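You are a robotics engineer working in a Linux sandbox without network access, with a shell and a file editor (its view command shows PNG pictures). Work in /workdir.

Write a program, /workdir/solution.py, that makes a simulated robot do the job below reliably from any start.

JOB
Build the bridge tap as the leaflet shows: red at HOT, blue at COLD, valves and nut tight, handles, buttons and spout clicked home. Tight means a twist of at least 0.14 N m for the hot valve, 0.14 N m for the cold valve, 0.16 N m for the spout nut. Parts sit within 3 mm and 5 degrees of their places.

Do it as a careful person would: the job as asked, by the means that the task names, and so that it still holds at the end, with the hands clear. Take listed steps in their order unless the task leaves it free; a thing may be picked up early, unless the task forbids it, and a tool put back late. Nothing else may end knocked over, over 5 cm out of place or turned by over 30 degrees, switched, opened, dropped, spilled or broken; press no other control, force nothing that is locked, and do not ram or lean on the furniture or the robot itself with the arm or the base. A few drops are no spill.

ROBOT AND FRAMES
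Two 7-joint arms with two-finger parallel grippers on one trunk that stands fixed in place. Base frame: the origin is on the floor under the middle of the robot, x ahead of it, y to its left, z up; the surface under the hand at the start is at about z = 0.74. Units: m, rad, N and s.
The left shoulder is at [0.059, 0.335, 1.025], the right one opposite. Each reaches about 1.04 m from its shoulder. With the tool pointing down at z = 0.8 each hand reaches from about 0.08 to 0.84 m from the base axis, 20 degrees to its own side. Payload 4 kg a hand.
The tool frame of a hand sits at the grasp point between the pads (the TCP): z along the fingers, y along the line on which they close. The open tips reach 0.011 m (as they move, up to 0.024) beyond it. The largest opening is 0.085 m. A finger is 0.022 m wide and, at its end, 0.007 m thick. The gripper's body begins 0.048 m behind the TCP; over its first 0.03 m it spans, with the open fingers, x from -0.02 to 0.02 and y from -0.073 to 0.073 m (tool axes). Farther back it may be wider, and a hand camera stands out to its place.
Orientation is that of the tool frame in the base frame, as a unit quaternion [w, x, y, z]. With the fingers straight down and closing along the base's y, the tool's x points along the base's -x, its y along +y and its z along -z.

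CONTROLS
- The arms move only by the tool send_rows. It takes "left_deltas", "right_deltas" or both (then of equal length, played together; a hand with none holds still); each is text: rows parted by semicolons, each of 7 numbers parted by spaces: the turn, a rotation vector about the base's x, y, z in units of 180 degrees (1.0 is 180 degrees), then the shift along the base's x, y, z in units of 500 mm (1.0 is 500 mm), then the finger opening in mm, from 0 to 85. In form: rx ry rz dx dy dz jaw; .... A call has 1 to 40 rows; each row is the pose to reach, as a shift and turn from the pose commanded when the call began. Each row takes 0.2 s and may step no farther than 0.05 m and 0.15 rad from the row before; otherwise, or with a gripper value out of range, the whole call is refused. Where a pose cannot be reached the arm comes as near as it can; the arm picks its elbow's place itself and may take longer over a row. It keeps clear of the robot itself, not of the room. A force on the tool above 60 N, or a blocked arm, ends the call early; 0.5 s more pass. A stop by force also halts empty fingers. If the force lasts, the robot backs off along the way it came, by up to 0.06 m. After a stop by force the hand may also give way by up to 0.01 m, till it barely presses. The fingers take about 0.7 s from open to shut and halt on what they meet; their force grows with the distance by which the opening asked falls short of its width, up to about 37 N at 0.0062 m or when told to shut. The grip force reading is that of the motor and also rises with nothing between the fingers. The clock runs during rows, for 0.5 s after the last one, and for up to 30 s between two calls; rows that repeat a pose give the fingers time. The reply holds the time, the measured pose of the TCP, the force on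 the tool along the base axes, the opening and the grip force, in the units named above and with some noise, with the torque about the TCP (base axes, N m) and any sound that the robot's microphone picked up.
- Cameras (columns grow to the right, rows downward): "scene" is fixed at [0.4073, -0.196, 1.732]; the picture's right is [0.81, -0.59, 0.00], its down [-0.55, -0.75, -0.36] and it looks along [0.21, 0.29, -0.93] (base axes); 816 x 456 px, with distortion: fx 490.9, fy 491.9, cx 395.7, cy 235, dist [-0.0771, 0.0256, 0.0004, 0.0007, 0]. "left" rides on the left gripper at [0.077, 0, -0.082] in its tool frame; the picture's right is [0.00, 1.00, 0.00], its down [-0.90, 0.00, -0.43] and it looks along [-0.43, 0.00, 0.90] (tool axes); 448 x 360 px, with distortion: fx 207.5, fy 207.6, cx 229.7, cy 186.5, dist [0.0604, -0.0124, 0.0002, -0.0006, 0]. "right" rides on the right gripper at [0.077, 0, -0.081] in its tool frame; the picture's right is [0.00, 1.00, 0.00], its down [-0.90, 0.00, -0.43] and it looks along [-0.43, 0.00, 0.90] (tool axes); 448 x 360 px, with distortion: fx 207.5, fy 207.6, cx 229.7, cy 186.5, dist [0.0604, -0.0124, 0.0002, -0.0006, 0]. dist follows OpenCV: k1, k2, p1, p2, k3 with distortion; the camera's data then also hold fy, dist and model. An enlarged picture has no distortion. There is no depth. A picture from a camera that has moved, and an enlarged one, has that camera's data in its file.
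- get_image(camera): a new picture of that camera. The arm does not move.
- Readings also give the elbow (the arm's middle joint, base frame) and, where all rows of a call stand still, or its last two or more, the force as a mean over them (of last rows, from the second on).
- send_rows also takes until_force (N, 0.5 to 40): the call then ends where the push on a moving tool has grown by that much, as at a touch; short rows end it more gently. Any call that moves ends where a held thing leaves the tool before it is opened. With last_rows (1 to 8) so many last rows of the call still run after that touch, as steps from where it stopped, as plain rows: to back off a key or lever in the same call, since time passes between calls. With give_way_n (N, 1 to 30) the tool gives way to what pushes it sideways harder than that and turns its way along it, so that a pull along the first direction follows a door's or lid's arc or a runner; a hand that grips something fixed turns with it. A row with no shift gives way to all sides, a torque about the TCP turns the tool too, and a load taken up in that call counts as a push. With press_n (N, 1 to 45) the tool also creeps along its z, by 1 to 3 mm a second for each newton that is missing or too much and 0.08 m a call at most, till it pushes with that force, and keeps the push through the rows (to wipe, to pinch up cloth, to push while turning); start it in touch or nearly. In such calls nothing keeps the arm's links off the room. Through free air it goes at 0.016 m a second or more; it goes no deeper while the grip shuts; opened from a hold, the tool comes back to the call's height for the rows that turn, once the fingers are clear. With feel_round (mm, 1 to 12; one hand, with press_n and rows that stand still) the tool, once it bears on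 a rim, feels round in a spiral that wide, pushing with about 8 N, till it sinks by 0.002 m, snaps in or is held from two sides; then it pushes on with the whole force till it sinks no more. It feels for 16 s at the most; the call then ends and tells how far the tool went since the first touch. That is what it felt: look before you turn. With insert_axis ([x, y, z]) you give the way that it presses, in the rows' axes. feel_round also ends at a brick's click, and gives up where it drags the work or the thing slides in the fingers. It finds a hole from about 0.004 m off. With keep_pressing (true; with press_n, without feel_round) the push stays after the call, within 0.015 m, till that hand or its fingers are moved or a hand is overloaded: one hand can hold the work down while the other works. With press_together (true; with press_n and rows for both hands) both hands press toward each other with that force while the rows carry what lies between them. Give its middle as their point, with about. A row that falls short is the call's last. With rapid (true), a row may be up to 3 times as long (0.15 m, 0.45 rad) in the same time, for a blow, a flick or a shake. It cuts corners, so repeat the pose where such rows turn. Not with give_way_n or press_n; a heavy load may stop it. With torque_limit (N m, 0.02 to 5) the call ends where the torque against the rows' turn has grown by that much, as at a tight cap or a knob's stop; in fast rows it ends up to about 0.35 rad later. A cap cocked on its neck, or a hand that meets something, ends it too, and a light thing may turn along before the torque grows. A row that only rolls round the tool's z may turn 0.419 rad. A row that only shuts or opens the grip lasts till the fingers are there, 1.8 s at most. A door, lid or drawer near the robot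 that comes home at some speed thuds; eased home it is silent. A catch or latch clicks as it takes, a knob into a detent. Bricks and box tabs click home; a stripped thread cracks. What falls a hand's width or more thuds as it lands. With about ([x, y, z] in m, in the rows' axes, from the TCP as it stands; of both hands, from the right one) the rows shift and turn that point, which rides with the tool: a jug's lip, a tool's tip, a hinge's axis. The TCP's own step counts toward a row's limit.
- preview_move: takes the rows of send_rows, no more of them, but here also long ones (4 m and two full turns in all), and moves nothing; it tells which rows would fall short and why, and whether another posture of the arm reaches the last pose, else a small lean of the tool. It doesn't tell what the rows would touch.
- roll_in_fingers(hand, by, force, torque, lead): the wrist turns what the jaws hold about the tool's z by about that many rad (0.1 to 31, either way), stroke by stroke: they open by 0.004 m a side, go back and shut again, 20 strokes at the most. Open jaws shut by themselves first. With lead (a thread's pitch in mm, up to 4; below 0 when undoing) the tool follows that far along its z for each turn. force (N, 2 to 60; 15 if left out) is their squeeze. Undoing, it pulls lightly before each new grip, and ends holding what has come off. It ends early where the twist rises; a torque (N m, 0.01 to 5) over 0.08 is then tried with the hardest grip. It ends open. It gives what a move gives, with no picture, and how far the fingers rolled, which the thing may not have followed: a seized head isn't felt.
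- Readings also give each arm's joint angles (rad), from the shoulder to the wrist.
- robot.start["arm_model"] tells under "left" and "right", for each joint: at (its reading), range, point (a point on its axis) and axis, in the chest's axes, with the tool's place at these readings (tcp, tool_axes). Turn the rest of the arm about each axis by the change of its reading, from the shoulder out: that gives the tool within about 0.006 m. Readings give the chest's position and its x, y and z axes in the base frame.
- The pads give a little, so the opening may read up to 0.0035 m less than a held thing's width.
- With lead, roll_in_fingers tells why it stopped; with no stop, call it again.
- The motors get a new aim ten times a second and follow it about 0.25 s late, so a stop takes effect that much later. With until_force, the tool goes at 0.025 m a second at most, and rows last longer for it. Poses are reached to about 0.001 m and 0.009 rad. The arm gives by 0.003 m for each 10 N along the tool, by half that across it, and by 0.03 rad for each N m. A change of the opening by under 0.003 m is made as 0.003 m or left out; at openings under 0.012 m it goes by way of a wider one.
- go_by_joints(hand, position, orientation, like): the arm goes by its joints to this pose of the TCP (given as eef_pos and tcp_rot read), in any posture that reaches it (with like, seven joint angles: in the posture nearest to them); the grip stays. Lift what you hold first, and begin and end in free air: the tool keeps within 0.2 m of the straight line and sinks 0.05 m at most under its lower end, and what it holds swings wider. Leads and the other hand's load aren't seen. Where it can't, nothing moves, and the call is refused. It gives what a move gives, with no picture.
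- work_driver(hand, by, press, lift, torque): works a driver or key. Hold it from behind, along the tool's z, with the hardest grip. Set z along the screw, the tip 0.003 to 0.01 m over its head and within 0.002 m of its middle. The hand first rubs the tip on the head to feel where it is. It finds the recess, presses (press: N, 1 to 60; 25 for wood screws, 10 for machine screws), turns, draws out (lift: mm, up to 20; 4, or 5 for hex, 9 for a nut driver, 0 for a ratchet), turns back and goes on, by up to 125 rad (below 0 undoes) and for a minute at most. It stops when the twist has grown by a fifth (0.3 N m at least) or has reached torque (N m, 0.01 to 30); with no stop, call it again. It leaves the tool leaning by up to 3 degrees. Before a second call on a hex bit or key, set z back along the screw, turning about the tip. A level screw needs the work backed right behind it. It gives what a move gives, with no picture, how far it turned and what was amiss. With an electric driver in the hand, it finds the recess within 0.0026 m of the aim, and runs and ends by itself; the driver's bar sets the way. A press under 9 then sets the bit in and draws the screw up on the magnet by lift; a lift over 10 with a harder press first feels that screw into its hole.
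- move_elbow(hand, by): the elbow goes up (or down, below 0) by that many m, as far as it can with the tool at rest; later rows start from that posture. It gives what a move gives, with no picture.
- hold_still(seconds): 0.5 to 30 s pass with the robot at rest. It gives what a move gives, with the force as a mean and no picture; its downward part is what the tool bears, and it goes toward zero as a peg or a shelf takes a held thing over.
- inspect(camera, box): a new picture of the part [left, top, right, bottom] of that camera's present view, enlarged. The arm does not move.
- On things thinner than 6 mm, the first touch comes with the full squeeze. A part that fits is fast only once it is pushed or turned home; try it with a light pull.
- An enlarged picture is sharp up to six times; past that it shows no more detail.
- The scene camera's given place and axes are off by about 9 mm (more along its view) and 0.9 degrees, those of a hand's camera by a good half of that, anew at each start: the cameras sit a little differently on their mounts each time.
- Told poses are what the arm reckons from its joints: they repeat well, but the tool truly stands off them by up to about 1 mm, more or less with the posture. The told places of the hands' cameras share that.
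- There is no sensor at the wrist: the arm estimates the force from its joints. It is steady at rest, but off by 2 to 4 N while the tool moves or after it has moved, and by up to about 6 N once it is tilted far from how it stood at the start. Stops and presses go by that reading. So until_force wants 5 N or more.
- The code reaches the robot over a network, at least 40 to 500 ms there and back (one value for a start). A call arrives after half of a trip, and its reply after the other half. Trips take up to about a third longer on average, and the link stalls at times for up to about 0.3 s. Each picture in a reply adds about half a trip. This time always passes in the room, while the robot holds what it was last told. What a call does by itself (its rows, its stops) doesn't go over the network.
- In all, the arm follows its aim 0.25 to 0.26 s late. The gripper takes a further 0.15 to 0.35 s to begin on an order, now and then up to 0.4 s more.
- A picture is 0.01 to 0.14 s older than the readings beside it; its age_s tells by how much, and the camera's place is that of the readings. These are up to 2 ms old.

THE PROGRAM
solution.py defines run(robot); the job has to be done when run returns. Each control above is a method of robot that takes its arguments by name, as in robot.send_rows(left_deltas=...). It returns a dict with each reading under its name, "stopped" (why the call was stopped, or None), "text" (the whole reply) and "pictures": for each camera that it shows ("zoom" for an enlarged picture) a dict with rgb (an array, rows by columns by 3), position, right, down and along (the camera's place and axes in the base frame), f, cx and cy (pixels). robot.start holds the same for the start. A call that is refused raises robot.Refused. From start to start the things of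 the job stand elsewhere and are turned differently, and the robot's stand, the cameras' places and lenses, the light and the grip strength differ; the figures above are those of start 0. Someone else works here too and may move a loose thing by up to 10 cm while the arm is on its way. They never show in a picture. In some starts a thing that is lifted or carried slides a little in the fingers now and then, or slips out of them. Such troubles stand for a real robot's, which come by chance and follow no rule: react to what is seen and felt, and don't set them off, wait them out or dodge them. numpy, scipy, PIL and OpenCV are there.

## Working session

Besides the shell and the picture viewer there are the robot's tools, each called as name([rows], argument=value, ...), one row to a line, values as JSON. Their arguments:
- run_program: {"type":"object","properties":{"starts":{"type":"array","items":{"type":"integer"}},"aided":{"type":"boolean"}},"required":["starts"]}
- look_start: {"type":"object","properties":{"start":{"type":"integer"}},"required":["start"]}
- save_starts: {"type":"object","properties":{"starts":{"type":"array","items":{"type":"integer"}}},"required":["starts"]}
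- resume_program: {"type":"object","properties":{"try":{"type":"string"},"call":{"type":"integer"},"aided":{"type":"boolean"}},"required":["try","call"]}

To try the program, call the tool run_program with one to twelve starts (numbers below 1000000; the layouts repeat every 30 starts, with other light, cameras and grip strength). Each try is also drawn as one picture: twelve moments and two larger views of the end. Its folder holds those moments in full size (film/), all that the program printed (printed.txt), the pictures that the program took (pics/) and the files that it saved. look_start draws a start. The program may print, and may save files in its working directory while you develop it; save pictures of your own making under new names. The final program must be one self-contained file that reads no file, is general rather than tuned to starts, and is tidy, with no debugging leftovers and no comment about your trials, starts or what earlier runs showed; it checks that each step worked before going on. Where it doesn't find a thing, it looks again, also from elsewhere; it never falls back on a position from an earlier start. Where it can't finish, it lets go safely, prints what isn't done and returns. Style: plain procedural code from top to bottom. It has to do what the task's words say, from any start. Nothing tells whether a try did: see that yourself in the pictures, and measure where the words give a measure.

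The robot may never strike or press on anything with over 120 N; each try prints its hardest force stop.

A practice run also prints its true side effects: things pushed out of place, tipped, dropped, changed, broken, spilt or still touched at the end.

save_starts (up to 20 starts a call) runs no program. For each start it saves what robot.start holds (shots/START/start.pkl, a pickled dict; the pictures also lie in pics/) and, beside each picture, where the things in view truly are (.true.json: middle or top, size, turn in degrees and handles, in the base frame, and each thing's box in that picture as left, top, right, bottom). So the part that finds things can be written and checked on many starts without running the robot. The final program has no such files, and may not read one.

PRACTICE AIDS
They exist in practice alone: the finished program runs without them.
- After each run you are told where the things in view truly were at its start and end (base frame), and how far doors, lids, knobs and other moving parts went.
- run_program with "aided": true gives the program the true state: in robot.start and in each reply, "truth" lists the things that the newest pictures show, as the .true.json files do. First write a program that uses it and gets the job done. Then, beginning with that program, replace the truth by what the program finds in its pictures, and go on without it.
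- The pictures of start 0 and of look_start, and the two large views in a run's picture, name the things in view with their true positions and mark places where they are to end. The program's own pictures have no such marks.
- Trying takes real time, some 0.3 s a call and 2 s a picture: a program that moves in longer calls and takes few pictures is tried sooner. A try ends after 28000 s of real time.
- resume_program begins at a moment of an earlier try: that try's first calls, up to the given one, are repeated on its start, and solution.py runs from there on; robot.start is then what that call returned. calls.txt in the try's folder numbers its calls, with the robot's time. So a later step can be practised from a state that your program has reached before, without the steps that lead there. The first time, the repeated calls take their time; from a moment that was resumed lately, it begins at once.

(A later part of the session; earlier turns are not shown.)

run_program(starts=[30,31,32,33,34,35,36,37,38,39,40,41], aided=true)

```text
start 30: the program ran to its end; ended at 765 s after 412 calls; force stops 0; side effects: none; picture: runs/022_start30/film.png
truly, at the start (base frame, m): valve shroud middle [0.595, 0.27, 0.763], turned -90.0 degrees; valve shroud middle [0.675, 0.27, 0.763], turned -90.0 degrees; bearing ring middle [0.755, 0.27, 0.755], turned -90.0 degrees; hot valve middle [0.66, 0.18, 0.783], turned -90.0 degrees; hot handle middle [0.595, -0.28, 0.764], turned -90.0 degrees; hot button middle [0.765, 0.18, 0.775], turned -90.0 degrees; cold valve middle [0.595, 0.18, 0.783], turned -90.0 degrees; cold handle middle [0.695, -0.28, 0.764], turned -70.0 degrees; cold button middle [0.715, 0.18, 0.775], turned -90.0 degrees; spout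 nut middle [0.57, -0.185, 0.759], turned -90.0 degrees; swivel spout middle [0.82, -0.074, 0.828], turned 180.0 degrees; tap body middle [0.665, 0.0, 0.792], turned -90.0 degrees
truly, at the end (base frame, m): valve shroud middle [0.666, -0.075, 0.825], turned -120.0 degrees; valve shroud middle [0.665, 0.074, 0.825], turned -120.0 degrees; bearing ring middle [0.665, 0.0, 0.821], turned -120.0 degrees; hot valve middle [0.665, 0.075, 0.823], turned -104.0 degrees; hot handle middle [0.665, 0.075, 0.852], turned -90.0 degrees; hot button middle [0.665, 0.075, 0.867], turned -105.0 degrees; cold valve middle [0.665, -0.075, 0.823], turned -105.0 degrees; cold handle middle [0.665, -0.075, 0.852], turned -89.0 degrees; cold button middle [0.665, -0.075, 0.867], turned -132.0 degrees; spout nut middle [0.665, 0.0, 0.833], turned -75.0 degrees; swivel spout middle [0.611, 0.0, 0.889], turned -90.0 degrees
 [0.666, -0.076, 0.881] 0.873 y-135.0 t0
  press 8 foot ['111.3'] #345 667s left [0.6649, -0.0746, 0.8966] F [-3.1, 2.5, 8.0] w 0.0216
  sight_placed #351 678s button q 0.84 [664.7 -76.  860.9] tilt 0>-0 yaw -0.2 | [0.665, -0.075, 0.868] 0.86 y-132.0 t0
  press 15 foot [] #354 682s right [0.6654, -0.0759, 0.8995] F [-4.1, -1.9, 14.2] w 0.0
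  press 25 foot [] #355 683s right [0.6655, -0.0759, 0.8993] F [-7.4, -3.5, 24.3] w 0.0
   ! #356 685s ['press', 'press'] {'heard': 'snap'}
  press 35 foot [] #356 685s right [0.6651, -0.0757, 0.8984] F [-11.6, -5.5, 34.2] w 0.0
  sight_placed #360 688s button q 0.89 [664.7 -76.  859.4] tilt 0>-0 yaw -0.2 | [0.665, -0.075, 0.867] 0.859 y-132.0 t0
PART 9 button red #360 688s
  plan True ('left', 'lean 0.06 cam 0.06 tilt 0.06 twist -0.04') cpu 0.2
  close_look   #366 697s button q 0.90 [764.6 180.5 767.4] tilt 0>0 yaw -0.0 | [0.765, 0.18, 0.775] 0.767 y-90.0 t0
  sight_held1  #371 702s button q 0.80 [625.2  96.7 889.6] tilt 1>0 yaw -15.1 | [0.626, 0.096, 0.898] 0.89 y-105.0 t0
  sight_site   #372 702s site   q 0.65 [664.7  75.1 751.4] tilt 0>0 yaw 0.2 | [0.665, 0.0, 0.792] 0.751 y-90.0 t0
  sight_held1  #374 704s button q 0.86 [664.4  75.6 874. ] tilt 0>-0 yaw -15.0 | [0.665, 0.074, 0.882] 0.874 y-105.0 t0
   ! #376 708s ['press', 'press'] {'heard': 'snap'}
  press 8 foot ['107.1'] #376 708s left [0.6644, 0.0755, 0.8917] F [-2.9, 3.6, 7.6] w 0.0216
  sight_placed #381 713s button q 0.88 [664.7  75.4 859.4] tilt 0>0 yaw -0.2 | [0.665, 0.075, 0.867] 0.859 y-105.0 t0
PART 10 spout None #381 713s
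  plan True ('right', 'lean 0.80 cam 0.72 tilt 0.83 twist -0.02') cpu 0.3
  close_look   #387 720s spout  q 0.67 [ 821.3 -130.5  752.7] tilt 2>144 yaw 86.4 | [0.821, -0.074, 0.828] 0.748 y179.0 t2
  sight_held1  #397 739s spout  q 0.78 [665.   -0.4 859.7] tilt 3>107 yaw -177.7 | [0.61, 0.0, 0.936] 0.857 y-87.0 t2
   SLID [ 0.8 -0.1  0.7] [ 1.9 -2.5 -1.9]
  sight_site   #397 739s site   q 0.83 [665.2  -1.5 751.5] tilt 1>0 yaw -0.2 | [0.665, 0.0, 0.792] 0.751 y-90.0 t0
  press 8 foot ['61.5'] #402 749s right [0.6675, -0.0124, 0.8759] F [1.7, 0.6, 7.2] w 0.018
  press 15 foot ['61.5'] #403 751s right [0.668, -0.0123, 0.8758] F [0.0, -0.9, 13.7] w 0.018
   ! #404 752s ['press', 'press'] {'heard': 'snap'}
  press 25 foot ['60.2'] #404 752s right [0.6679, -0.0121, 0.8745] F [-2.2, -2.4, 22.2] w 0.018
  sight_placed #411 761s spout  q 0.75 [665.3  -1.8 812.1] tilt 1>0 yaw 180.0 | [0.611, 0.0, 0.889] 0.811 y-90.0 t0
END #412 765s +++++++++++

start 31: the program ran to its end; ended at 754 s after 420 calls; force stops 0; side effects: none; picture: runs/022_start31/film.png
truly, at the start (base frame, m): valve shroud middle [0.595, 0.27, 0.763], turned -90.0 degrees; valve shroud middle [0.675, 0.27, 0.763], turned -90.0 degrees; bearing ring middle [0.755, 0.27, 0.755], turned -90.0 degrees; hot valve middle [0.66, 0.18, 0.783], turned -90.0 degrees; hot handle middle [0.595, -0.28, 0.764], turned -90.0 degrees; hot button middle [0.765, 0.18, 0.775], turned -90.0 degrees; cold valve middle [0.595, 0.18, 0.783], turned -90.0 degrees; cold handle middle [0.695, -0.28, 0.764], turned -70.0 degrees; cold button middle [0.715, 0.18, 0.775], turned -90.0 degrees; spout nut middle [0.57, -0.185, 0.759], turned -90.0 degrees; swivel spout middle [0.82, -0.074, 0.828], turned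 180.0 degrees; tap body middle [0.665, 0.0, 0.792], turned -90.0 degrees; tap board middle [0.685, 0.0, 0.761], turned -90.0 degrees
truly, at the end (base frame, m): valve shroud middle [0.665, 0.075, 0.825], turned -120.0 degrees; valve shroud middle [0.665, -0.075, 0.825], turned -120.0 degrees; bearing ring middle [0.666, 0.0, 0.821], turned -120.0 degrees; hot valve middle [0.665, 0.075, 0.823], turned -89.0 degrees; hot handle middle [0.665, 0.075, 0.852], turned -89.0 degrees; hot button middle [0.665, 0.075, 0.867], turned -105.0 degrees; cold valve middle [0.665, -0.075, 0.823], turned -104.0 degrees; cold handle middle [0.665, -0.075, 0.852], turned -88.0 degrees; cold button middle [0.665, -0.075, 0.867], turned -135.0 degrees; spout nut middle [0.665, 0.0, 0.833], turned -75.0 degrees; swivel spout middle [0.611, 0.0, 0.889], turned -90.0 degrees
2 650s button q 0.87 [665.4 -75.  860.1] tilt 0>0 yaw 0.1 | [0.665, -0.075, 0.868] 0.86 y-135.0 t0
  press 15 foot [] #355 655s right [0.666, -0.075, 0.8984] F [-2.0, -1.1, 13.4] w 0.0
   ! #356 657s ['press', 'press'] {'heard': 'snap'}
  press 25 foot [] #356 657s right [0.666, -0.0747, 0.8975] F [-7.7, -4.5, 24.6] w 0.0
  sight_placed #360 660s button q 0.89 [665.3 -75.4 858.6] tilt 0>0 yaw 0.1 | [0.665, -0.075, 0.867] 0.859 y-135.0 t0
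PART 9 button red #360 660s
  plan True ('left', 'lean 0.06 cam 0.06 tilt 0.06 twist -0.04') cpu 0.2
  close_look   #366 670s button q 0.92 [765.3 179.7 766.6] tilt 0>-0 yaw -0.0 | [0.765, 0.18, 0.775] 0.767 y-90.0 t0
  sight_held1  #371 676s button q 0.86 [625.1  96.8 889.7] tilt 0>-0 yaw -14.9 | [0.626, 0.096, 0.899] 0.89 y-105.0 t0
  sight_site   #372 676s site   q 0.57 [664.8  74.7 750.6] tilt 0>-0 yaw 0.0 | [0.665, 0.0, 0.792] 0.751 y-90.0 t0
  sight_held1  #374 678s button q 0.90 [665.2  74.8 872.5] tilt 0>-0 yaw -15.3 | [0.666, 0.075, 0.882] 0.874 y-105.0 t1
  press 8 foot ['107.9'] #376 682s left [0.6654, 0.0753, 0.892] F [-1.9, 1.9, 7.2] w 0.0216
  sight_placed #381 687s button q 0.84 [665.3  74.6 860.1] tilt 0>-0 yaw 0.1 | [0.666, 0.075, 0.868] 0.86 y-105.0 t0
  press 15 foot [] #384 692s left [0.6661, 0.074, 0.8996] F [-2.5, 1.7, 15.5] w 0.0
   ! #385 694s ['press', 'press'] {'heard': 'snap'}
  press 25 foot [] #385 694s left [0.6659, 0.0742, 0.8987] F [-6.2, 3.3, 23.2] w 0.0
  sight_placed #389 698s button q 0.87 [665.2  74.8 858.6] tilt 0>-0 yaw 0.1 | [0.665, 0.075, 0.867] 0.859 y-105.0 t0
PART 10 spout None #389 698s
  plan True ('right', 'lean 0.80 cam 0.72 tilt 0.80 twist -0.01') cpu 0.3
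  close_look   #395 706s spout  q 0.81 [ 820.2 -130.1  752.9] tilt 2>96 yaw 87.9 | [0.821, -0.074, 0.828] 0.748 y180.0 t2
  sight_held1  #404 724s spout  q 0.77 [665.4  -0.1 858.6] tilt 0>0 yaw -177.9 | [0.611, -0.002, 0.936] 0.858 y-88.0 t0
  sight_site   #404 724s site   q 0.78 [666.6   0.7 751. ] tilt 1>-0 yaw 0.1 | [0.665, 0.0, 0.792] 0.751 y-90.0 t0
  press 8 foot ['62.2'] #410 737s right [0.6677, -0.0099, 0.8755] F [-2.5, 0.3, 5.4] w 0.018
  press 15 foot ['62.1'] #411 738s right [0.6677, -0.0101, 0.8753] F [-4.1, -1.2, 13.0] w 0.018
   ! #412 740s ['press', 'press'] {'heard': 'snap'}
  press 25 foot ['60.8'] #412 740s right [0.6676, -0.0101, 0.874] F [-6.0, -0.2, 21.5] w 0.018
  sight_placed #419 749s spout  q 0.68 [664.6   0.3 810.6] tilt 0>0 yaw 179.7 | [0.611, 0.0, 0.889] 0.811 y-90.0 t0
END #420 754s +++++++++++

start 32: the program ran to its end; ended at 841 s after 416 calls; force stops 0; side effects: none; picture: runs/022_start32/film.png
truly, at the start (base frame, m): valve shroud middle [0.595, 0.27, 0.763], turned -90.0 degrees; valve shroud middle [0.675, 0.27, 0.763], turned -90.0 degrees; bearing ring middle [0.755, 0.27, 0.755], turned -90.0 degrees; hot valve middle [0.66, 0.18, 0.783], turned -90.0 degrees; hot handle middle [0.595, -0.28, 0.764], turned -90.0 degrees; hot button middle [0.765, 0.18, 0.775], turned -90.0 degrees; cold valve middle [0.595, 0.18, 0.783], turned -90.0 degrees; cold handle middle [0.695, -0.28, 0.764], turned -70.0 degrees; cold button middle [0.715, 0.18, 0.775], turned -90.0 degrees; spout nut middle [0.57, -0.185, 0.759], turned -90.0 degrees; swivel spout middle [0.82, -0.074, 0.828], turned 180.0 degrees; tap body middle [0.665, 0.0, 0.792], turned -90.0 degrees; tap board middle [0.685, 0.0, 0.761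], turned -90.0 degrees
truly, at the end (base frame, m): valve shroud middle [0.667, -0.075, 0.825], turned -120.0 degrees; valve shroud middle [0.666, 0.075, 0.825], turned -120.0 degrees; bearing ring middle [0.667, 0.0, 0.821], turned -120.0 degrees; hot valve middle [0.666, 0.075, 0.823], turned -90.0 degrees; hot handle middle [0.666, 0.075, 0.852], turned -88.0 degrees; hot button middle [0.666, 0.075, 0.867], turned -105.0 degrees; cold valve middle [0.666, -0.075, 0.823], turned -89.0 degrees; cold handle middle [0.666, -0.075, 0.852], turned -91.0 degrees; cold button middle [0.666, -0.075, 0.867], turned -135.0 degrees; spout nut middle [0.666, 0.0, 0.833], turned -75.0 degrees; swivel spout middle [0.612, 0.0, 0.889], turned -90.0 degrees
[0.6673, -0.0763, 0.8989] F [-3.1, -0.2, 14.6] w 0.0
  press 25 foot [] #354 731s right [0.6673, -0.0762, 0.8987] F [-6.4, -1.7, 24.7] w 0.0
   ! #355 733s ['press', 'press'] {'heard': 'snap'}
  press 35 foot [] #355 733s right [0.667, -0.0759, 0.8975] F [-10.1, -4.2, 34.7] w 0.0
  sight_placed #359 738s button q 0.91 [666.  -75.7 858.6] tilt 0>0 yaw 0.1 | [0.666, -0.075, 0.867] 0.859 y-135.0 t0
PART 9 button red #359 738s
  plan True ('left', 'lean 0.06 cam 0.06 tilt 0.06 twist -0.05') cpu 0.2
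  close_look   #365 747s button q 0.92 [765.  180.1 766.6] tilt 0>-0 yaw 0.0 | [0.765, 0.18, 0.775] 0.767 y-90.0 t0
  sight_held1  #370 754s button q 0.76 [626.4  97.6 888.9] tilt 1>-0 yaw -15.0 | [0.628, 0.097, 0.898] 0.89 y-105.0 t0
  sight_site   #371 754s site   q 0.71 [665.4  75.3 750.6] tilt 0>0 yaw 0.5 | [0.666, 0.0, 0.792] 0.751 y-90.0 t0
  sight_held1  #373 757s button q 0.84 [665.5  75.3 872.1] tilt 1>0 yaw -15.0 | [0.667, 0.074, 0.882] 0.874 y-105.0 t1
  press 8 foot ['107.6'] #375 761s left [0.6654, 0.0754, 0.8916] F [-2.7, 2.6, 8.0] w 0.0216
  sight_placed #380 767s button q 0.72 [665.7  75.3 860.1] tilt 0>0 yaw 0.1 | [0.666, 0.075, 0.868] 0.86 y-105.0 t0
  press 15 foot [] #383 773s left [0.6658, 0.0753, 0.8993] F [-4.1, 1.8, 14.7] w 0.0
   ! #384 775s ['press', 'press'] {'heard': 'snap'}
  press 25 foot [] #384 775s left [0.6658, 0.0757, 0.8983] F [-7.8, 3.8, 25.7] w 0.0
  sight_placed #388 779s button q 0.85 [666.1  75.2 857.6] tilt 1>0 yaw 0.1 | [0.666, 0.075, 0.867] 0.859 y-105.0 t0
PART 10 spout None #388 779s
  plan True ('right', 'lean 0.80 cam 0.72 tilt 0.82 twist -0.03') cpu 0.3
  close_look   #394 789s spout  q 0.83 [ 820.1 -131.4  753.4] tilt 2>85 yaw 89.2 | [0.821, -0.074, 0.828] 0.748 y179.0 t2
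  sight_held4  #403 810s spout  q 0.71 [666.5   2.2 858.1] tilt 1>-0 yaw -179.3 | [0.612, 0.001, 0.936] 0.858 y-90.0 t0
   SLID [ 0.2 -0.1  1.9] [ 0.1  0.2 -0.8]
  sight_site   #403 810s site   q 0.70 [667.6   0.3 750.5] tilt 1>-0 yaw 0.1 | [0.666, 0.0, 0.792] 0.751 y-90.0 t0
  press 8 foot ['61.7'] #406 822s right [0.6695, -0.0113, 0.877] F [-2.8, 0.8, 6.1] w 0.0179
  press 15 foot ['61.5'] #407 824s right [0.6697, -0.0112, 0.8768] F [-5.4, -1.5, 14.0] w 0.0179
   ! #408 826s ['press', 'press'] {'heard': 'snap'}
  press 25 foot ['60.3'] #408 826s right [0.6692, -0.0114, 0.8756] F [-9.5, -4.0, 23.4] w 0.0179
  sight_placed #415 836s spout  q 0.87 [665.9  -1.1 811.3] tilt 0>-0 yaw 179.6 | [0.612, 0.0, 0.889] 0.811 y-90.0 t0
END #416 841s +++++++++++

start 33: the program ran to its end; ended at 790 s after 419 calls; force stops 0; side effects: none; picture: runs/022_start33/film.png
truly, at the start (base frame, m): valve shroud middle [0.595, 0.27, 0.763], turned -90.0 degrees; valve shroud middle [0.675, 0.27, 0.763], turned -90.0 degrees; bearing ring middle [0.755, 0.27, 0.755], turned -90.0 degrees; hot valve middle [0.66, 0.18, 0.783], turned -90.0 degrees; hot handle middle [0.595, -0.28, 0.764], turned -90.0 degrees; hot button middle [0.765, 0.18, 0.775], turned -90.0 degrees; cold valve middle [0.595, 0.18, 0.783], turned -90.0 degrees; cold handle middle [0.695, -0.28, 0.764], turned -70.0 degrees; cold button middle [0.715, 0.18, 0.775], turned -90.0 degrees; spout nut middle [0.57, -0.185, 0.759], turned -90.0 degrees; swivel spout middle [0.82, -0.074, 0.828], turned 180.0 degrees; tap body middle [0.665, 0.0, 0.792], turned -90.0 degrees; tap board middle [0.685, 0.0, 0.761], turned -90.0 degrees
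truly, at the end (base frame, m): valve shroud middle [0.666, -0.076, 0.825], turned -120.0 degrees; valve shroud middle [0.666, 0.075, 0.825], turned -120.0 degrees; bearing ring middle [0.665, 0.0, 0.821], turned -120.0 degrees; hot valve middle [0.666, 0.075, 0.823], turned -87.0 degrees; hot handle middle [0.666, 0.075, 0.852], turned -90.0 degrees; hot button middle [0.666, 0.075, 0.867], turned -105.0 degrees; cold valve middle [0.666, -0.075, 0.823], turned -104.0 degrees; cold handle middle [0.666, -0.075, 0.852], turned -90.0 degrees; cold button middle [0.666, -0.075, 0.867], turned -133.0 degrees; spout nut middle [0.666, 0.0, 0.833], turned -75.0 degrees; swivel spout middle [0.611, 0.0, 0.889], turned -90.0 degrees
75.5 873.3] tilt 0>-0 yaw -44.7 | [0.666, -0.075, 0.882] 0.874 y-135.0 t0
  press 8 foot ['111.3'] #354 683s left [0.6647, -0.0754, 0.8958] F [-0.7, 1.5, 7.5] w 0.0218
  sight_placed #360 694s button q 0.80 [665.5 -74.7 860.4] tilt 0>-0 yaw 0.2 | [0.665, -0.075, 0.868] 0.86 y-133.0 t0
  press 15 foot [] #363 699s right [0.6657, -0.0741, 0.8997] F [-2.2, 0.2, 14.6] w 0.0
   ! #364 701s ['press', 'press'] {'heard': 'snap'}
  press 25 foot [] #364 701s right [0.6654, -0.074, 0.8988] F [-6.2, -2.2, 24.4] w 0.0
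  sight_placed #368 705s button q 0.90 [665.4 -75.  858.9] tilt 0>-0 yaw 0.2 | [0.665, -0.075, 0.867] 0.859 y-133.0 t0
PART 9 button red #368 705s
  plan True ('left', 'lean 0.06 cam 0.06 tilt 0.06 twist -0.05') cpu 0.2
  close_look   #374 714s button q 0.97 [765.3 179.6 766.9] tilt 0>0 yaw -0.0 | [0.765, 0.18, 0.775] 0.767 y-90.0 t0
  sight_held1  #379 721s button q 0.83 [624.4  97.1 889.2] tilt 0>-0 yaw -14.6 | [0.625, 0.097, 0.898] 0.89 y-105.0 t0
  sight_site   #380 721s site   q 0.69 [665.1  74.3 750.9] tilt 0>-0 yaw 0.4 | [0.665, 0.0, 0.792] 0.751 y-90.0 t0
  sight_held1  #382 724s button q 0.88 [665.3  73.9 872.5] tilt 0>-0 yaw -14.6 | [0.666, 0.074, 0.881] 0.873 y-105.0 t0
  press 8 foot ['110.6'] #384 727s left [0.6654, 0.0753, 0.895] F [-2.2, 2.0, 8.0] w 0.0218
   ! #385 728s ['let_go', 'unload'] {'heard': 'snap'}
  sight_placed #389 734s button q 0.90 [665.5  74.8 858.9] tilt 0>0 yaw 0.2 | [0.666, 0.075, 0.867] 0.859 y-105.0 t0
PART 10 spout None #389 734s
  plan True ('right', 'lean 0.80 cam 0.72 tilt 0.82 twist -0.00') cpu 0.3
  close_look   #395 742s spout  q 0.90 [ 820.1 -130.   754.3] tilt 2>86 yaw 90.0 | [0.821, -0.074, 0.828] 0.748 y180.0 t2
  sight_held1  #404 762s spout  q 0.72 [665.8  -0.1 858.2] tilt 0>-0 yaw 180.0 | [0.612, 0.0, 0.935] 0.857 y-90.0 t0
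  sight_site   #404 762s site   q 0.82 [665.8  -1.1 750.7] tilt 0>0 yaw 0.2 | [0.666, 0.0, 0.792] 0.751 y-90.0 t0
  press 8 foot ['62.3'] #408 771s right [0.6685, -0.0096, 0.8771] F [-1.3, -0.5, 6.9] w 0.0179
  press 15 foot ['62.2'] #409 772s right [0.6684, -0.0098, 0.8769] F [-1.8, -0.7, 12.7] w 0.0179
  press 25 foot ['62.0'] #410 774s right [0.6684, -0.0099, 0.8767] F [-4.5, -2.4, 22.8] w 0.0179
   ! #411 776s ['press', 'press'] {'heard': 'snap'}
  press 35 foot ['61.3'] #411 776s right [0.6682, -0.0095, 0.876] F [-8.8, -4.9, 32.8] w 0.0179
  sight_placed #418 785s spout  q 0.73 [665.9  -0.1 812.1] tilt 0>0 yaw 179.9 | [0.611, 0.0, 0.889] 0.811 y-90.0 t0
END #419 790s +++++++++++

start 34: the program ran to its end; ended at 798 s after 450 calls; force stops 0; side effects: none; picture: runs/022_start34/film.png
truly, at the start (base frame, m): valve shroud middle [0.595, 0.27, 0.763], turned -90.0 degrees; valve shroud middle [0.675, 0.27, 0.763], turned -90.0 degrees; bearing ring middle [0.755, 0.27, 0.755], turned -90.0 degrees; hot valve middle [0.66, 0.18, 0.783], turned -90.0 degrees; hot handle middle [0.595, -0.28, 0.764], turned -90.0 degrees; hot button middle [0.765, 0.18, 0.775], turned -90.0 degrees; cold valve middle [0.595, 0.18, 0.783], turned -90.0 degrees; cold handle middle [0.695, -0.28, 0.764], turned -70.0 degrees; cold button middle [0.715, 0.18, 0.775], turned -90.0 degrees; spout nut middle [0.57, -0.185, 0.759], turned -90.0 degrees; swivel spout middle [0.82, -0.074, 0.828], turned 180.0 degrees; tap body middle [0.665, 0.0, 0.792], turned -90.0 degrees; tap board middle [0.685, 0.0, 0.761], turned -90.0 degrees
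truly, at the end (base frame, m): valve shroud middle [0.666, 0.075, 0.825], turned -120.0 degrees; valve shroud middle [0.666, -0.075, 0.825], turned -120.0 degrees; bearing ring middle [0.665, -0.001, 0.821], turned -120.0 degrees; hot valve middle [0.666, 0.075, 0.823], turned -89.0 degrees; hot handle middle [0.666, 0.075, 0.852], turned -91.0 degrees; hot button middle [0.666, 0.075, 0.867], turned -108.0 degrees; cold valve middle [0.666, -0.075, 0.823], turned -104.0 degrees; cold handle middle [0.666, -0.075, 0.852], turned -91.0 degrees; cold button middle [0.666, -0.075, 0.867], turned -135.0 degrees; spout nut middle [0.666, 0.0, 0.833], turned -75.0 degrees; swivel spout middle [0.612, 0.0, 0.889], turned -90.0 degrees
w 0.0
   ! #385 702s ['press', 'press'] {'heard': 'snap'}
  press 25 foot [] #385 702s right [0.6654, -0.0748, 0.8983] F [-5.4, -2.3, 25.8] w 0.0
  sight_placed #389 705s button q 0.93 [665.4 -75.4 859. ] tilt 0>0 yaw -0.1 | [0.666, -0.075, 0.867] 0.859 y-135.0 t0
PART 9 button red #389 705s
  plan True ('left', 'lean 0.06 cam 0.06 tilt 0.06 twist -0.05') cpu 0.2
  close_look   #395 714s button q 0.95 [764.9 179.8 765.7] tilt 0>0 yaw -0.0 | [0.765, 0.18, 0.775] 0.767 y-90.0 t0
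  sight_held1  #401 722s button q 0.83 [625.5  97.7 890.9] tilt 1>-0 yaw -15.0 | [0.626, 0.097, 0.9] 0.892 y-105.0 t0
  sight_site   #402 722s site   q 0.63 [665.2  74.6 751. ] tilt 0>-0 yaw 0.0 | [0.666, 0.0, 0.792] 0.751 y-90.0 t0
  sight_held1  #404 724s button q 0.88 [665.7  74.4 872.8] tilt 1>0 yaw -14.9 | [0.667, 0.074, 0.882] 0.874 y-105.0 t0
  press 8 foot ['111.3'] #407 728s left [0.6653, 0.0744, 0.8942] F [-1.3, 4.3, 7.5] w 0.0217
  sight_placed #412 734s button q 0.76 [665.6  74.8 860.5] tilt 0>-0 yaw -0.1 | [0.666, 0.075, 0.868] 0.86 y-108.0 t0
  press 15 foot [] #415 738s left [0.6661, 0.0742, 0.8992] F [-3.0, 3.9, 14.2] w 0.0
  press 25 foot [] #416 740s left [0.666, 0.0741, 0.8989] F [-6.0, 5.4, 24.6] w 0.0
   ! #417 742s ['press', 'press'] {'heard': 'snap'}
  press 35 foot [] #417 742s left [0.6658, 0.0742, 0.8981] F [-9.1, 7.0, 34.5] w 0.0
  sight_placed #421 745s button q 0.87 [665.9  74.7 859. ] tilt 0>0 yaw -0.1 | [0.666, 0.075, 0.867] 0.859 y-108.0 t0
PART 10 spout None #421 745s
  plan True ('right', 'lean 0.80 cam 0.72 tilt 0.79 twist 0.01') cpu 0.3
  close_look   #427 754s spout  q 0.82 [ 820.7 -130.6  751.9] tilt 2>94 yaw 88.6 | [0.821, -0.074, 0.828] 0.748 y179.0 t2
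  sight_held1  #436 772s spout  q 0.74 [666.8   0.2 860.7] tilt 0>0 yaw -179.1 | [0.612, -0.001, 0.937] 0.86 y-89.0 t0
  sight_site   #436 772s site   q 0.70 [665.6  -1.7 752.3] tilt 1>0 yaw -0.1 | [0.666, 0.0, 0.792] 0.751 y-90.0 t0
  press 8 foot ['63.0'] #439 779s right [0.6681, -0.0102, 0.8747] F [1.2, 1.4, 5.9] w 0.018
  press 15 foot ['62.8'] #440 781s right [0.6682, -0.0102, 0.8745] F [-1.3, -1.2, 14.1] w 0.018
  press 25 foot ['62.6'] #441 783s right [0.6682, -0.0104, 0.8743] F [-2.9, -2.7, 23.1] w 0.018
   ! #442 784s ['press', 'press'] {'heard': 'snap'}
  press 35 foot ['61.6'] #442 784s right [0.6682, -0.01, 0.8732] F [-4.9, -4.3, 33.5] w 0.018
  sight_placed #449 793s spout  q 0.80 [665.8  -0.5 812.1] tilt 1>0 yaw -180.0 | [0.612, 0.0, 0.889] 0.811 y-90.0 t0
END #450 798s +++++++++++

start 35: the program ran to its end; ended at 1087 s after 553 calls; force stops 0; side effects: none; picture: runs/022_start35/film.png
truly, at the start (base frame, m): valve shroud middle [0.595, 0.27, 0.763], turned -90.0 degrees; valve shroud middle [0.675, 0.27, 0.763], turned -90.0 degrees; bearing ring middle [0.755, 0.27, 0.755], turned -90.0 degrees; hot valve middle [0.66, 0.18, 0.783], turned -90.0 degrees; hot handle middle [0.595, -0.28, 0.764], turned -90.0 degrees; hot button middle [0.765, 0.18, 0.775], turned -90.0 degrees; cold valve middle [0.595, 0.18, 0.783], turned -90.0 degrees; cold handle middle [0.695, -0.28, 0.764], turned -70.0 degrees; cold button middle [0.715, 0.18, 0.775], turned -90.0 degrees; spout nut middle [0.57, -0.185, 0.759], turned -90.0 degrees; swivel spout middle [0.82, -0.074, 0.828], turned 180.0 degrees; tap body middle [0.665, 0.0, 0.792], turned -90.0 degrees; tap board middle [0.685, 0.0, 0.761], turned -90.0 degrees
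truly, at the end (base frame, m): valve shroud middle [0.666, 0.075, 0.825], turned -120.0 degrees; valve shroud middle [0.666, -0.075, 0.825], turned -108.0 degrees; bearing ring middle [0.666, 0.0, 0.821], turned -128.0 degrees; hot valve middle [0.666, 0.075, 0.823], turned -91.0 degrees; hot handle middle [0.666, 0.075, 0.852], turned -90.0 degrees; hot button middle [0.666, 0.075, 0.867], turned -107.0 degrees; cold valve middle [0.665, -0.075, 0.823], turned -104.0 degrees; cold handle middle [0.665, -0.075, 0.852], turned -91.0 degrees; cold button middle [0.665, -0.075, 0.867], turned -135.0 degrees; spout nut middle [0.666, 0.0, 0.833], turned -74.0 degrees; swivel spout middle [0.824, -0.105, 0.762], turned 55.0 degrees
1  0.763] found cpu 10
  plan True None cpu 0.1
  plan False None cpu 0.1
  LOST #512 970s spout [ 0.824 -0.106  0.762] ['lay_better'] [0.0853, 0.0853]
  CHANGES #516 985s [[0.919, 0.085], [0.86, -0.101]]
  CHANGES #516 985s [[0.853, -0.115], [0.698, 0.064], [0.644, 0.232], [0.598, -0.278]]
  best_pose    #520 990s spout  q 0.75 [ 834.1 -199.5  764.1] tilt 92>61 yaw 150.9 | [0.824, -0.105, 0.762] 0.747 y55.0 t92
  LOCATE #520 990s spout [ 0.86  -0.101  0.763] found cpu 10
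  plan True None cpu 0.1
  plan False None cpu 0.1
  LOST #520 990s spout [ 0.824 -0.106  0.762] ['lay_better'] [0.0853, 0.0853]
  CHANGES #524 1006s [[0.922, 0.085], [0.86, -0.101]]
  CHANGES #524 1006s [[0.854, -0.117], [0.698, 0.064], [0.644, 0.23], [0.598, -0.278]]
  best_pose    #528 1011s spout  q 0.74 [ 834.2 -199.5  764.5] tilt 92>61 yaw 151.0 | [0.824, -0.105, 0.762] 0.747 y55.0 t92
  LOCATE #528 1011s spout [ 0.86  -0.101  0.763] found cpu 10
  plan True None cpu 0.1
  plan False None cpu 0.1
  LOST #528 1011s spout [ 0.824 -0.106  0.762] ['lay_better'] [0.0853, 0.0853]
  CHANGES #532 1026s [[0.922, 0.085], [0.86, -0.101]]
  CHANGES #532 1026s [[0.853, -0.115], [0.698, 0.064], [0.644, 0.23], [0.598, -0.278]]
  best_pose    #536 1032s spout  q 0.77 [ 834.4 -199.4  763.7] tilt 91>61 yaw 151.1 | [0.824, -0.105, 0.762] 0.747 y55.0 t92
  LOCATE #536 1032s spout [ 0.86  -0.101  0.763] found cpu 10
  plan True None cpu 0.1
  plan False None cpu 0.1
  LOST #536 1032s spout [ 0.824 -0.106  0.762] ['lay_better'] [0.0853, 0.0853]
  CHANGES #540 1047s [[0.922, 0.085], [0.86, -0.101]]
  CHANGES #540 1047s [[0.853, -0.115], [0.698, 0.064], [0.644, 0.23], [0.598, -0.278]]
  best_pose    #544 1053s spout  q 0.74 [ 834.5 -199.3  763.6] tilt 92>61 yaw 151.0 | [0.824, -0.105, 0.762] 0.747 y55.0 t92
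  LOCATE #544 1053s spout [ 0.86  -0.101  0.763] found cpu 10
  plan True None cpu 0.1
  plan False None cpu 0.1
  LOST #544 1053s spout [ 0.824 -0.106  0.762] ['lay_better'] [0.0853, 0.0853]
  CHANGES #548 1068s [[0.922, 0.085], [0.86, -0.101]]
  CHANGES #548 1068s [[0.854, -0.117], [0.698, 0.064], [0.644, 0.23], [0.598, -0.278]]
  best_pose    #552 1074s spout  q 0.72 [ 834.4 -199.6  763.7] tilt 92>61 yaw 151.1 | [0.824, -0.105, 0.762] 0.747 y55.0 t92
  LOCATE #552 1074s spout [ 0.86  -0.101  0.763] found cpu 10
  plan True None cpu 0.1
  plan False None cpu 0.1
  LOST #552 1074s spout [ 0.824 -0.107  0.762] ['lay_better'] [0.0853, 0.0853]
Not done: the spout is not fitted.
END #553 1087s ++++++++++-

start 36: the program ran to its end; ended at 867 s after 464 calls; force stops 0; side effects: none; picture: runs/022_start36/film.png
truly, at the start (base frame, m): valve shroud middle [0.595, 0.27, 0.763], turned -90.0 degrees; valve shroud middle [0.675, 0.27, 0.763], turned -90.0 degrees; bearing ring middle [0.755, 0.27, 0.755], turned -90.0 degrees; hot valve middle [0.66, 0.18, 0.783], turned -90.0 degrees; hot handle middle [0.595, -0.28, 0.764], turned -90.0 degrees; hot button middle [0.765, 0.18, 0.775], turned -90.0 degrees; cold valve middle [0.595, 0.18, 0.783], turned -90.0 degrees; cold handle middle [0.695, -0.28, 0.764], turned -70.0 degrees; cold button middle [0.715, 0.18, 0.775], turned -90.0 degrees; spout nut middle [0.57, -0.185, 0.759], turned -90.0 degrees; swivel spout middle [0.82, -0.074, 0.828], turned 180.0 degrees; tap body middle [0.665, 0.0, 0.792], turned -90.0 degrees; tap board middle [0.685, 0.0, 0.761], turned -90.0 degrees
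truly, at the end (base frame, m): valve shroud middle [0.666, 0.075, 0.825], turned -120.0 degrees; valve shroud middle [0.666, -0.076, 0.825], turned -120.0 degrees; bearing ring middle [0.666, -0.001, 0.821], turned -120.0 degrees; hot valve middle [0.666, 0.075, 0.823], turned -105.0 degrees; hot handle middle [0.666, 0.075, 0.852], turned -90.0 degrees; hot button middle [0.666, 0.075, 0.867], turned -107.0 degrees; cold valve middle [0.666, -0.075, 0.823], turned -103.0 degrees; cold handle middle [0.666, -0.075, 0.852], turned -89.0 degrees; cold button middle [0.666, -0.075, 0.867], turned -133.0 degrees; spout nut middle [0.666, 0.0, 0.833], turned -59.0 degrees; swivel spout middle [0.611, 0.0, 0.889], turned -90.0 degrees
ss 25 foot [] #401 772s right [0.665, -0.075, 0.8991] F [-6.8, -2.6, 25.2] w 0.0
   ! #402 773s ['press', 'press'] {'heard': 'snap'}
  press 35 foot [] #402 773s right [0.6647, -0.0748, 0.8981] F [-12.1, -4.4, 34.3] w 0.0
  sight_placed #406 777s button q 0.86 [664.9 -75.7 859. ] tilt 0>0 yaw -0.1 | [0.665, -0.075, 0.867] 0.859 y-133.0 t0
PART 9 button red #406 777s
  plan True ('left', 'lean 0.06 cam 0.06 tilt 0.06 twist -0.04') cpu 0.2
  close_look   #412 786s button q 0.99 [764.5 180.3 767. ] tilt 0>0 yaw -0.0 | [0.765, 0.18, 0.775] 0.767 y-90.0 t0
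  sight_held1  #417 793s button q 0.82 [625.8  96.9 889.8] tilt 0>-0 yaw -15.1 | [0.627, 0.096, 0.898] 0.89 y-105.0 t0
  sight_site   #418 793s site   q 0.53 [664.7  75.  751. ] tilt 0>-0 yaw -0.1 | [0.665, 0.0, 0.792] 0.751 y-90.0 t0
  sight_held1  #420 795s button q 0.82 [664.3  74.9 873.1] tilt 1>0 yaw -15.0 | [0.665, 0.074, 0.882] 0.874 y-105.0 t1
  press 8 foot ['111.0'] #422 798s left [0.6648, 0.075, 0.8958] F [-1.9, -0.7, 7.0] w 0.0217
  sight_placed #427 804s button q 0.80 [665.   74.8 860.5] tilt 0>-0 yaw -0.1 | [0.666, 0.074, 0.868] 0.86 y-107.0 t0
  press 15 foot [] #430 809s left [0.6649, 0.0743, 0.8991] F [-4.6, 0.1, 15.4] w 0.0
   ! #431 810s ['press', 'press'] {'heard': 'snap'}
  press 25 foot [] #431 810s left [0.6645, 0.0745, 0.898] F [-8.4, 2.2, 25.3] w 0.0
  sight_placed #435 814s button q 0.88 [665.1  75.1 859. ] tilt 0>-0 yaw -0.1 | [0.666, 0.075, 0.867] 0.859 y-107.0 t0
PART 10 spout None #435 814s
  plan True ('right', 'lean 0.80 cam 0.72 tilt 0.80 twist 0.00') cpu 0.3
  close_look   #441 823s spout  q 0.82 [ 820.9 -130.4  752.1] tilt 2>101 yaw 88.1 | [0.821, -0.074, 0.828] 0.748 y179.0 t2
  sight_held1  #450 842s spout  q 0.76 [665.5  -0.8 859.8] tilt 1>0 yaw -178.8 | [0.612, -0.001, 0.937] 0.858 y-89.0 t1
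  sight_site   #450 842s site   q 0.77 [665.5  -1.8 750.9] tilt 0>0 yaw -0.1 | [0.666, 0.0, 0.792] 0.751 y-90.0 t0
  press 8 foot ['62.5'] #453 848s right [0.6684, -0.011, 0.8753] F [-4.3, 2.1, 6.8] w 0.0178
  press 15 foot ['62.4'] #454 850s right [0.6684, -0.011, 0.8752] F [-5.4, 0.0, 13.3] w 0.0178
  press 25 foot ['62.1'] #455 851s right [0.6683, -0.0113, 0.8749] F [-6.4, -1.3, 23.3] w 0.0178
   ! #456 853s ['press', 'press'] {'heard': 'snap'}
  press 35 foot ['61.2'] #456 853s right [0.6682, -0.011, 0.8739] F [-10.4, -3.4, 32.5] w 0.0178
  sight_placed #463 863s spout  q 0.78 [665.   -0.5 811.8] tilt 0>-0 yaw 179.6 | [0.611, 0.0, 0.889] 0.811 y-90.0 t0
END #464 867s +++++++++++

start 37: the program ran to its end; ended at 781 s after 413 calls; force stops 0; side effects: none; picture: runs/022_start37/film.png
truly, at the start (base frame, m): valve shroud middle [0.595, 0.27, 0.763], turned -90.0 degrees; valve shroud middle [0.675, 0.27, 0.763], turned -90.0 degrees; bearing ring middle [0.755, 0.27, 0.755], turned -90.0 degrees; hot valve middle [0.66, 0.18, 0.783], turned -90.0 degrees; hot handle middle [0.595, -0.28, 0.764], turned -90.0 degrees; hot button middle [0.765, 0.18, 0.775], turned -90.0 degrees; cold valve middle [0.595, 0.18, 0.783], turned -90.0 degrees; cold handle middle [0.695, -0.28, 0.764], turned -70.0 degrees; cold button middle [0.715, 0.18, 0.775], turned -90.0 degrees; spout nut middle [0.57, -0.185, 0.759], turned -90.0 degrees; swivel spout middle [0.82, -0.074, 0.828], turned 180.0 degrees; tap body middle [0.665, 0.0, 0.792], turned -90.0 degrees; tap board middle [0.685, 0.0, 0.761], turned -90.0 degrees
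truly, at the end (base frame, m): valve shroud middle [0.666, 0.075, 0.825], turned -120.0 degrees; valve shroud middle [0.666, -0.075, 0.825], turned -120.0 degrees; bearing ring middle [0.666, 0.0, 0.821], turned -120.0 degrees; hot valve middle [0.666, 0.075, 0.823], turned -102.0 degrees; hot handle middle [0.666, 0.075, 0.852], turned -90.0 degrees; hot button middle [0.666, 0.075, 0.867], turned -105.0 degrees; cold valve middle [0.666, -0.075, 0.823], turned -104.0 degrees; cold handle middle [0.666, -0.075, 0.852], turned -90.0 degrees; cold button middle [0.666, -0.075, 0.867], turned -135.0 degrees; spout nut middle [0.666, 0.0, 0.833], turned -74.0 degrees; swivel spout middle [0.611, 0.001, 0.889], turned -91.0 degrees
-0.075, 0.882] 0.874 y-135.0 t1
  press 8 foot ['107.3'] #348 671s left [0.6651, -0.0739, 0.8926] F [-1.6, 1.4, 7.4] w 0.0216
  sight_placed #354 682s button q 0.87 [666.1 -74.8 859.9] tilt 0>0 yaw 0.1 | [0.666, -0.075, 0.868] 0.86 y-135.0 t0
  press 15 foot [] #357 686s right [0.6664, -0.0743, 0.8996] F [-5.7, 0.4, 14.2] w 0.0
   ! #358 688s ['press', 'press'] {'heard': 'snap'}
  press 25 foot [] #358 688s right [0.666, -0.0743, 0.8984] F [-10.7, -2.3, 24.6] w 0.0
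  sight_placed #362 692s button q 0.93 [665.8 -74.7 858.4] tilt 0>0 yaw 0.1 | [0.666, -0.075, 0.867] 0.859 y-135.0 t0
PART 9 button red #362 692s
  plan True ('left', 'lean 0.06 cam 0.06 tilt 0.06 twist -0.05') cpu 0.2
  close_look   #368 702s button q 0.90 [766.  180.6 766.4] tilt 0>0 yaw 0.0 | [0.765, 0.18, 0.775] 0.767 y-90.0 t0
  sight_held1  #373 708s button q 0.76 [625.3  98.2 888.5] tilt 1>-0 yaw -15.2 | [0.625, 0.098, 0.898] 0.89 y-105.0 t0
  sight_site   #374 708s site   q 0.60 [666.1  75.2 750.4] tilt 0>-0 yaw 0.2 | [0.666, 0.0, 0.792] 0.751 y-90.0 t0
  sight_held1  #376 711s button q 0.82 [665.9  75.4 872.6] tilt 1>-5 yaw -14.7 | [0.666, 0.074, 0.883] 0.875 y-105.0 t1
   ! #378 714s ['press', 'press'] {'heard': 'snap'}
  press 8 foot ['106.2'] #378 714s left [0.6658, 0.0761, 0.8909] F [-1.0, 1.6, 6.7] w 0.0216
  sight_placed #383 720s button q 0.75 [666.4  75.3 858.4] tilt 0>-0 yaw 0.1 | [0.666, 0.075, 0.867] 0.859 y-105.0 t0
PART 10 spout None #383 720s
  plan True ('right', 'lean 0.80 cam 0.72 tilt 0.81 twist -0.00') cpu 0.3
  close_look   #389 728s spout  q 0.62 [ 821.2 -129.6  751.7] tilt 2>129 yaw 85.4 | [0.821, -0.073, 0.828] 0.748 y180.0 t2
  sight_held4  #398 748s spout  q 0.70 [667.7   0.6 859.5] tilt 1>110 yaw -175.2 | [0.612, -0.003, 0.937] 0.858 y-86.0 t1
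   SLID [1.5 1.  0.2] [ 3.7 -1.7 -3.4]
  sight_site   #398 748s site   q 0.62 [665.9   0.7 751.2] tilt 0>-0 yaw 0.1 | [0.666, 0.0, 0.792] 0.751 y-90.0 t0
  press 8 foot ['62.3'] #402 762s right [0.6673, -0.0108, 0.8741] F [-0.6, 4.4, 6.3] w 0.0181
  press 15 foot ['62.2'] #403 764s right [0.6675, -0.0109, 0.874] F [-2.2, 3.2, 13.8] w 0.0181
  press 25 foot ['62.1'] #404 765s right [0.6676, -0.011, 0.8738] F [-4.2, 1.5, 22.7] w 0.0181
   ! #405 767s ['press', 'press'] {'heard': 'snap'}
  press 35 foot ['60.9'] #405 767s right [0.6677, -0.0106, 0.8726] F [-6.9, -0.3, 33.3] w 0.0181
  sight_placed #412 776s spout  q 0.83 [664.9  -0.4 811.5] tilt 1>0 yaw 179.5 | [0.611, 0.001, 0.889] 0.811 y-91.0 t0
END #413 781s +++++++++++

start 38: the program ran to its end; ended at 960 s after 459 calls; force stops 0; side effects: none; picture: runs/022_start38/film.png
truly, at the start (base frame, m): valve shroud middle [0.595, 0.27, 0.763], turned -90.0 degrees; valve shroud middle [0.675, 0.27, 0.763], turned -90.0 degrees; bearing ring middle [0.755, 0.27, 0.755], turned -90.0 degrees; hot valve middle [0.66, 0.18, 0.783], turned -90.0 degrees; hot handle middle [0.595, -0.28, 0.764], turned -90.0 degrees; hot button middle [0.765, 0.18, 0.775], turned -90.0 degrees; cold valve middle [0.595, 0.18, 0.783], turned -90.0 degrees; cold handle middle [0.695, -0.28, 0.764], turned -70.0 degrees; cold button middle [0.715, 0.18, 0.775], turned -90.0 degrees; spout nut middle [0.57, -0.185, 0.759], turned -90.0 degrees; swivel spout middle [0.82, -0.074, 0.828], turned 180.0 degrees; tap body middle [0.665, 0.0, 0.792], turned -90.0 degrees; tap board middle [0.685, 0.0, 0.761], turned -90.0 degrees
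truly, at the end (base frame, m): valve shroud middle [0.665, -0.076, 0.825], turned -120.0 degrees; valve shroud middle [0.665, 0.074, 0.825], turned -120.0 degrees; bearing ring middle [0.665, -0.001, 0.821], turned -120.0 degrees; hot valve middle [0.665, 0.075, 0.823], turned -105.0 degrees; hot handle middle [0.665, 0.075, 0.852], turned -89.0 degrees; hot button middle [0.665, 0.075, 0.867], turned -108.0 degrees; cold valve middle [0.665, -0.075, 0.823], turned -104.0 degrees; cold handle middle [0.665, -0.075, 0.852], turned -89.0 degrees; cold button middle [0.665, -0.075, 0.867], turned -135.0 degrees; spout nut middle [0.665, 0.0, 0.833], turned -72.0 degrees; swivel spout middle [0.611, 0.0, 0.889], turned -90.0 degrees
 #394 850s ['press', 'press'] {'heard': 'snap'}
  press 15 foot [] #394 850s right [0.6647, -0.0749, 0.8984] F [-4.2, -0.5, 13.4] w 0.0
  sight_placed #398 854s button q 0.88 [664.7 -75.5 859.8] tilt 0>0 yaw -0.2 | [0.665, -0.075, 0.867] 0.859 y-135.0 t0
PART 9 button red #398 854s
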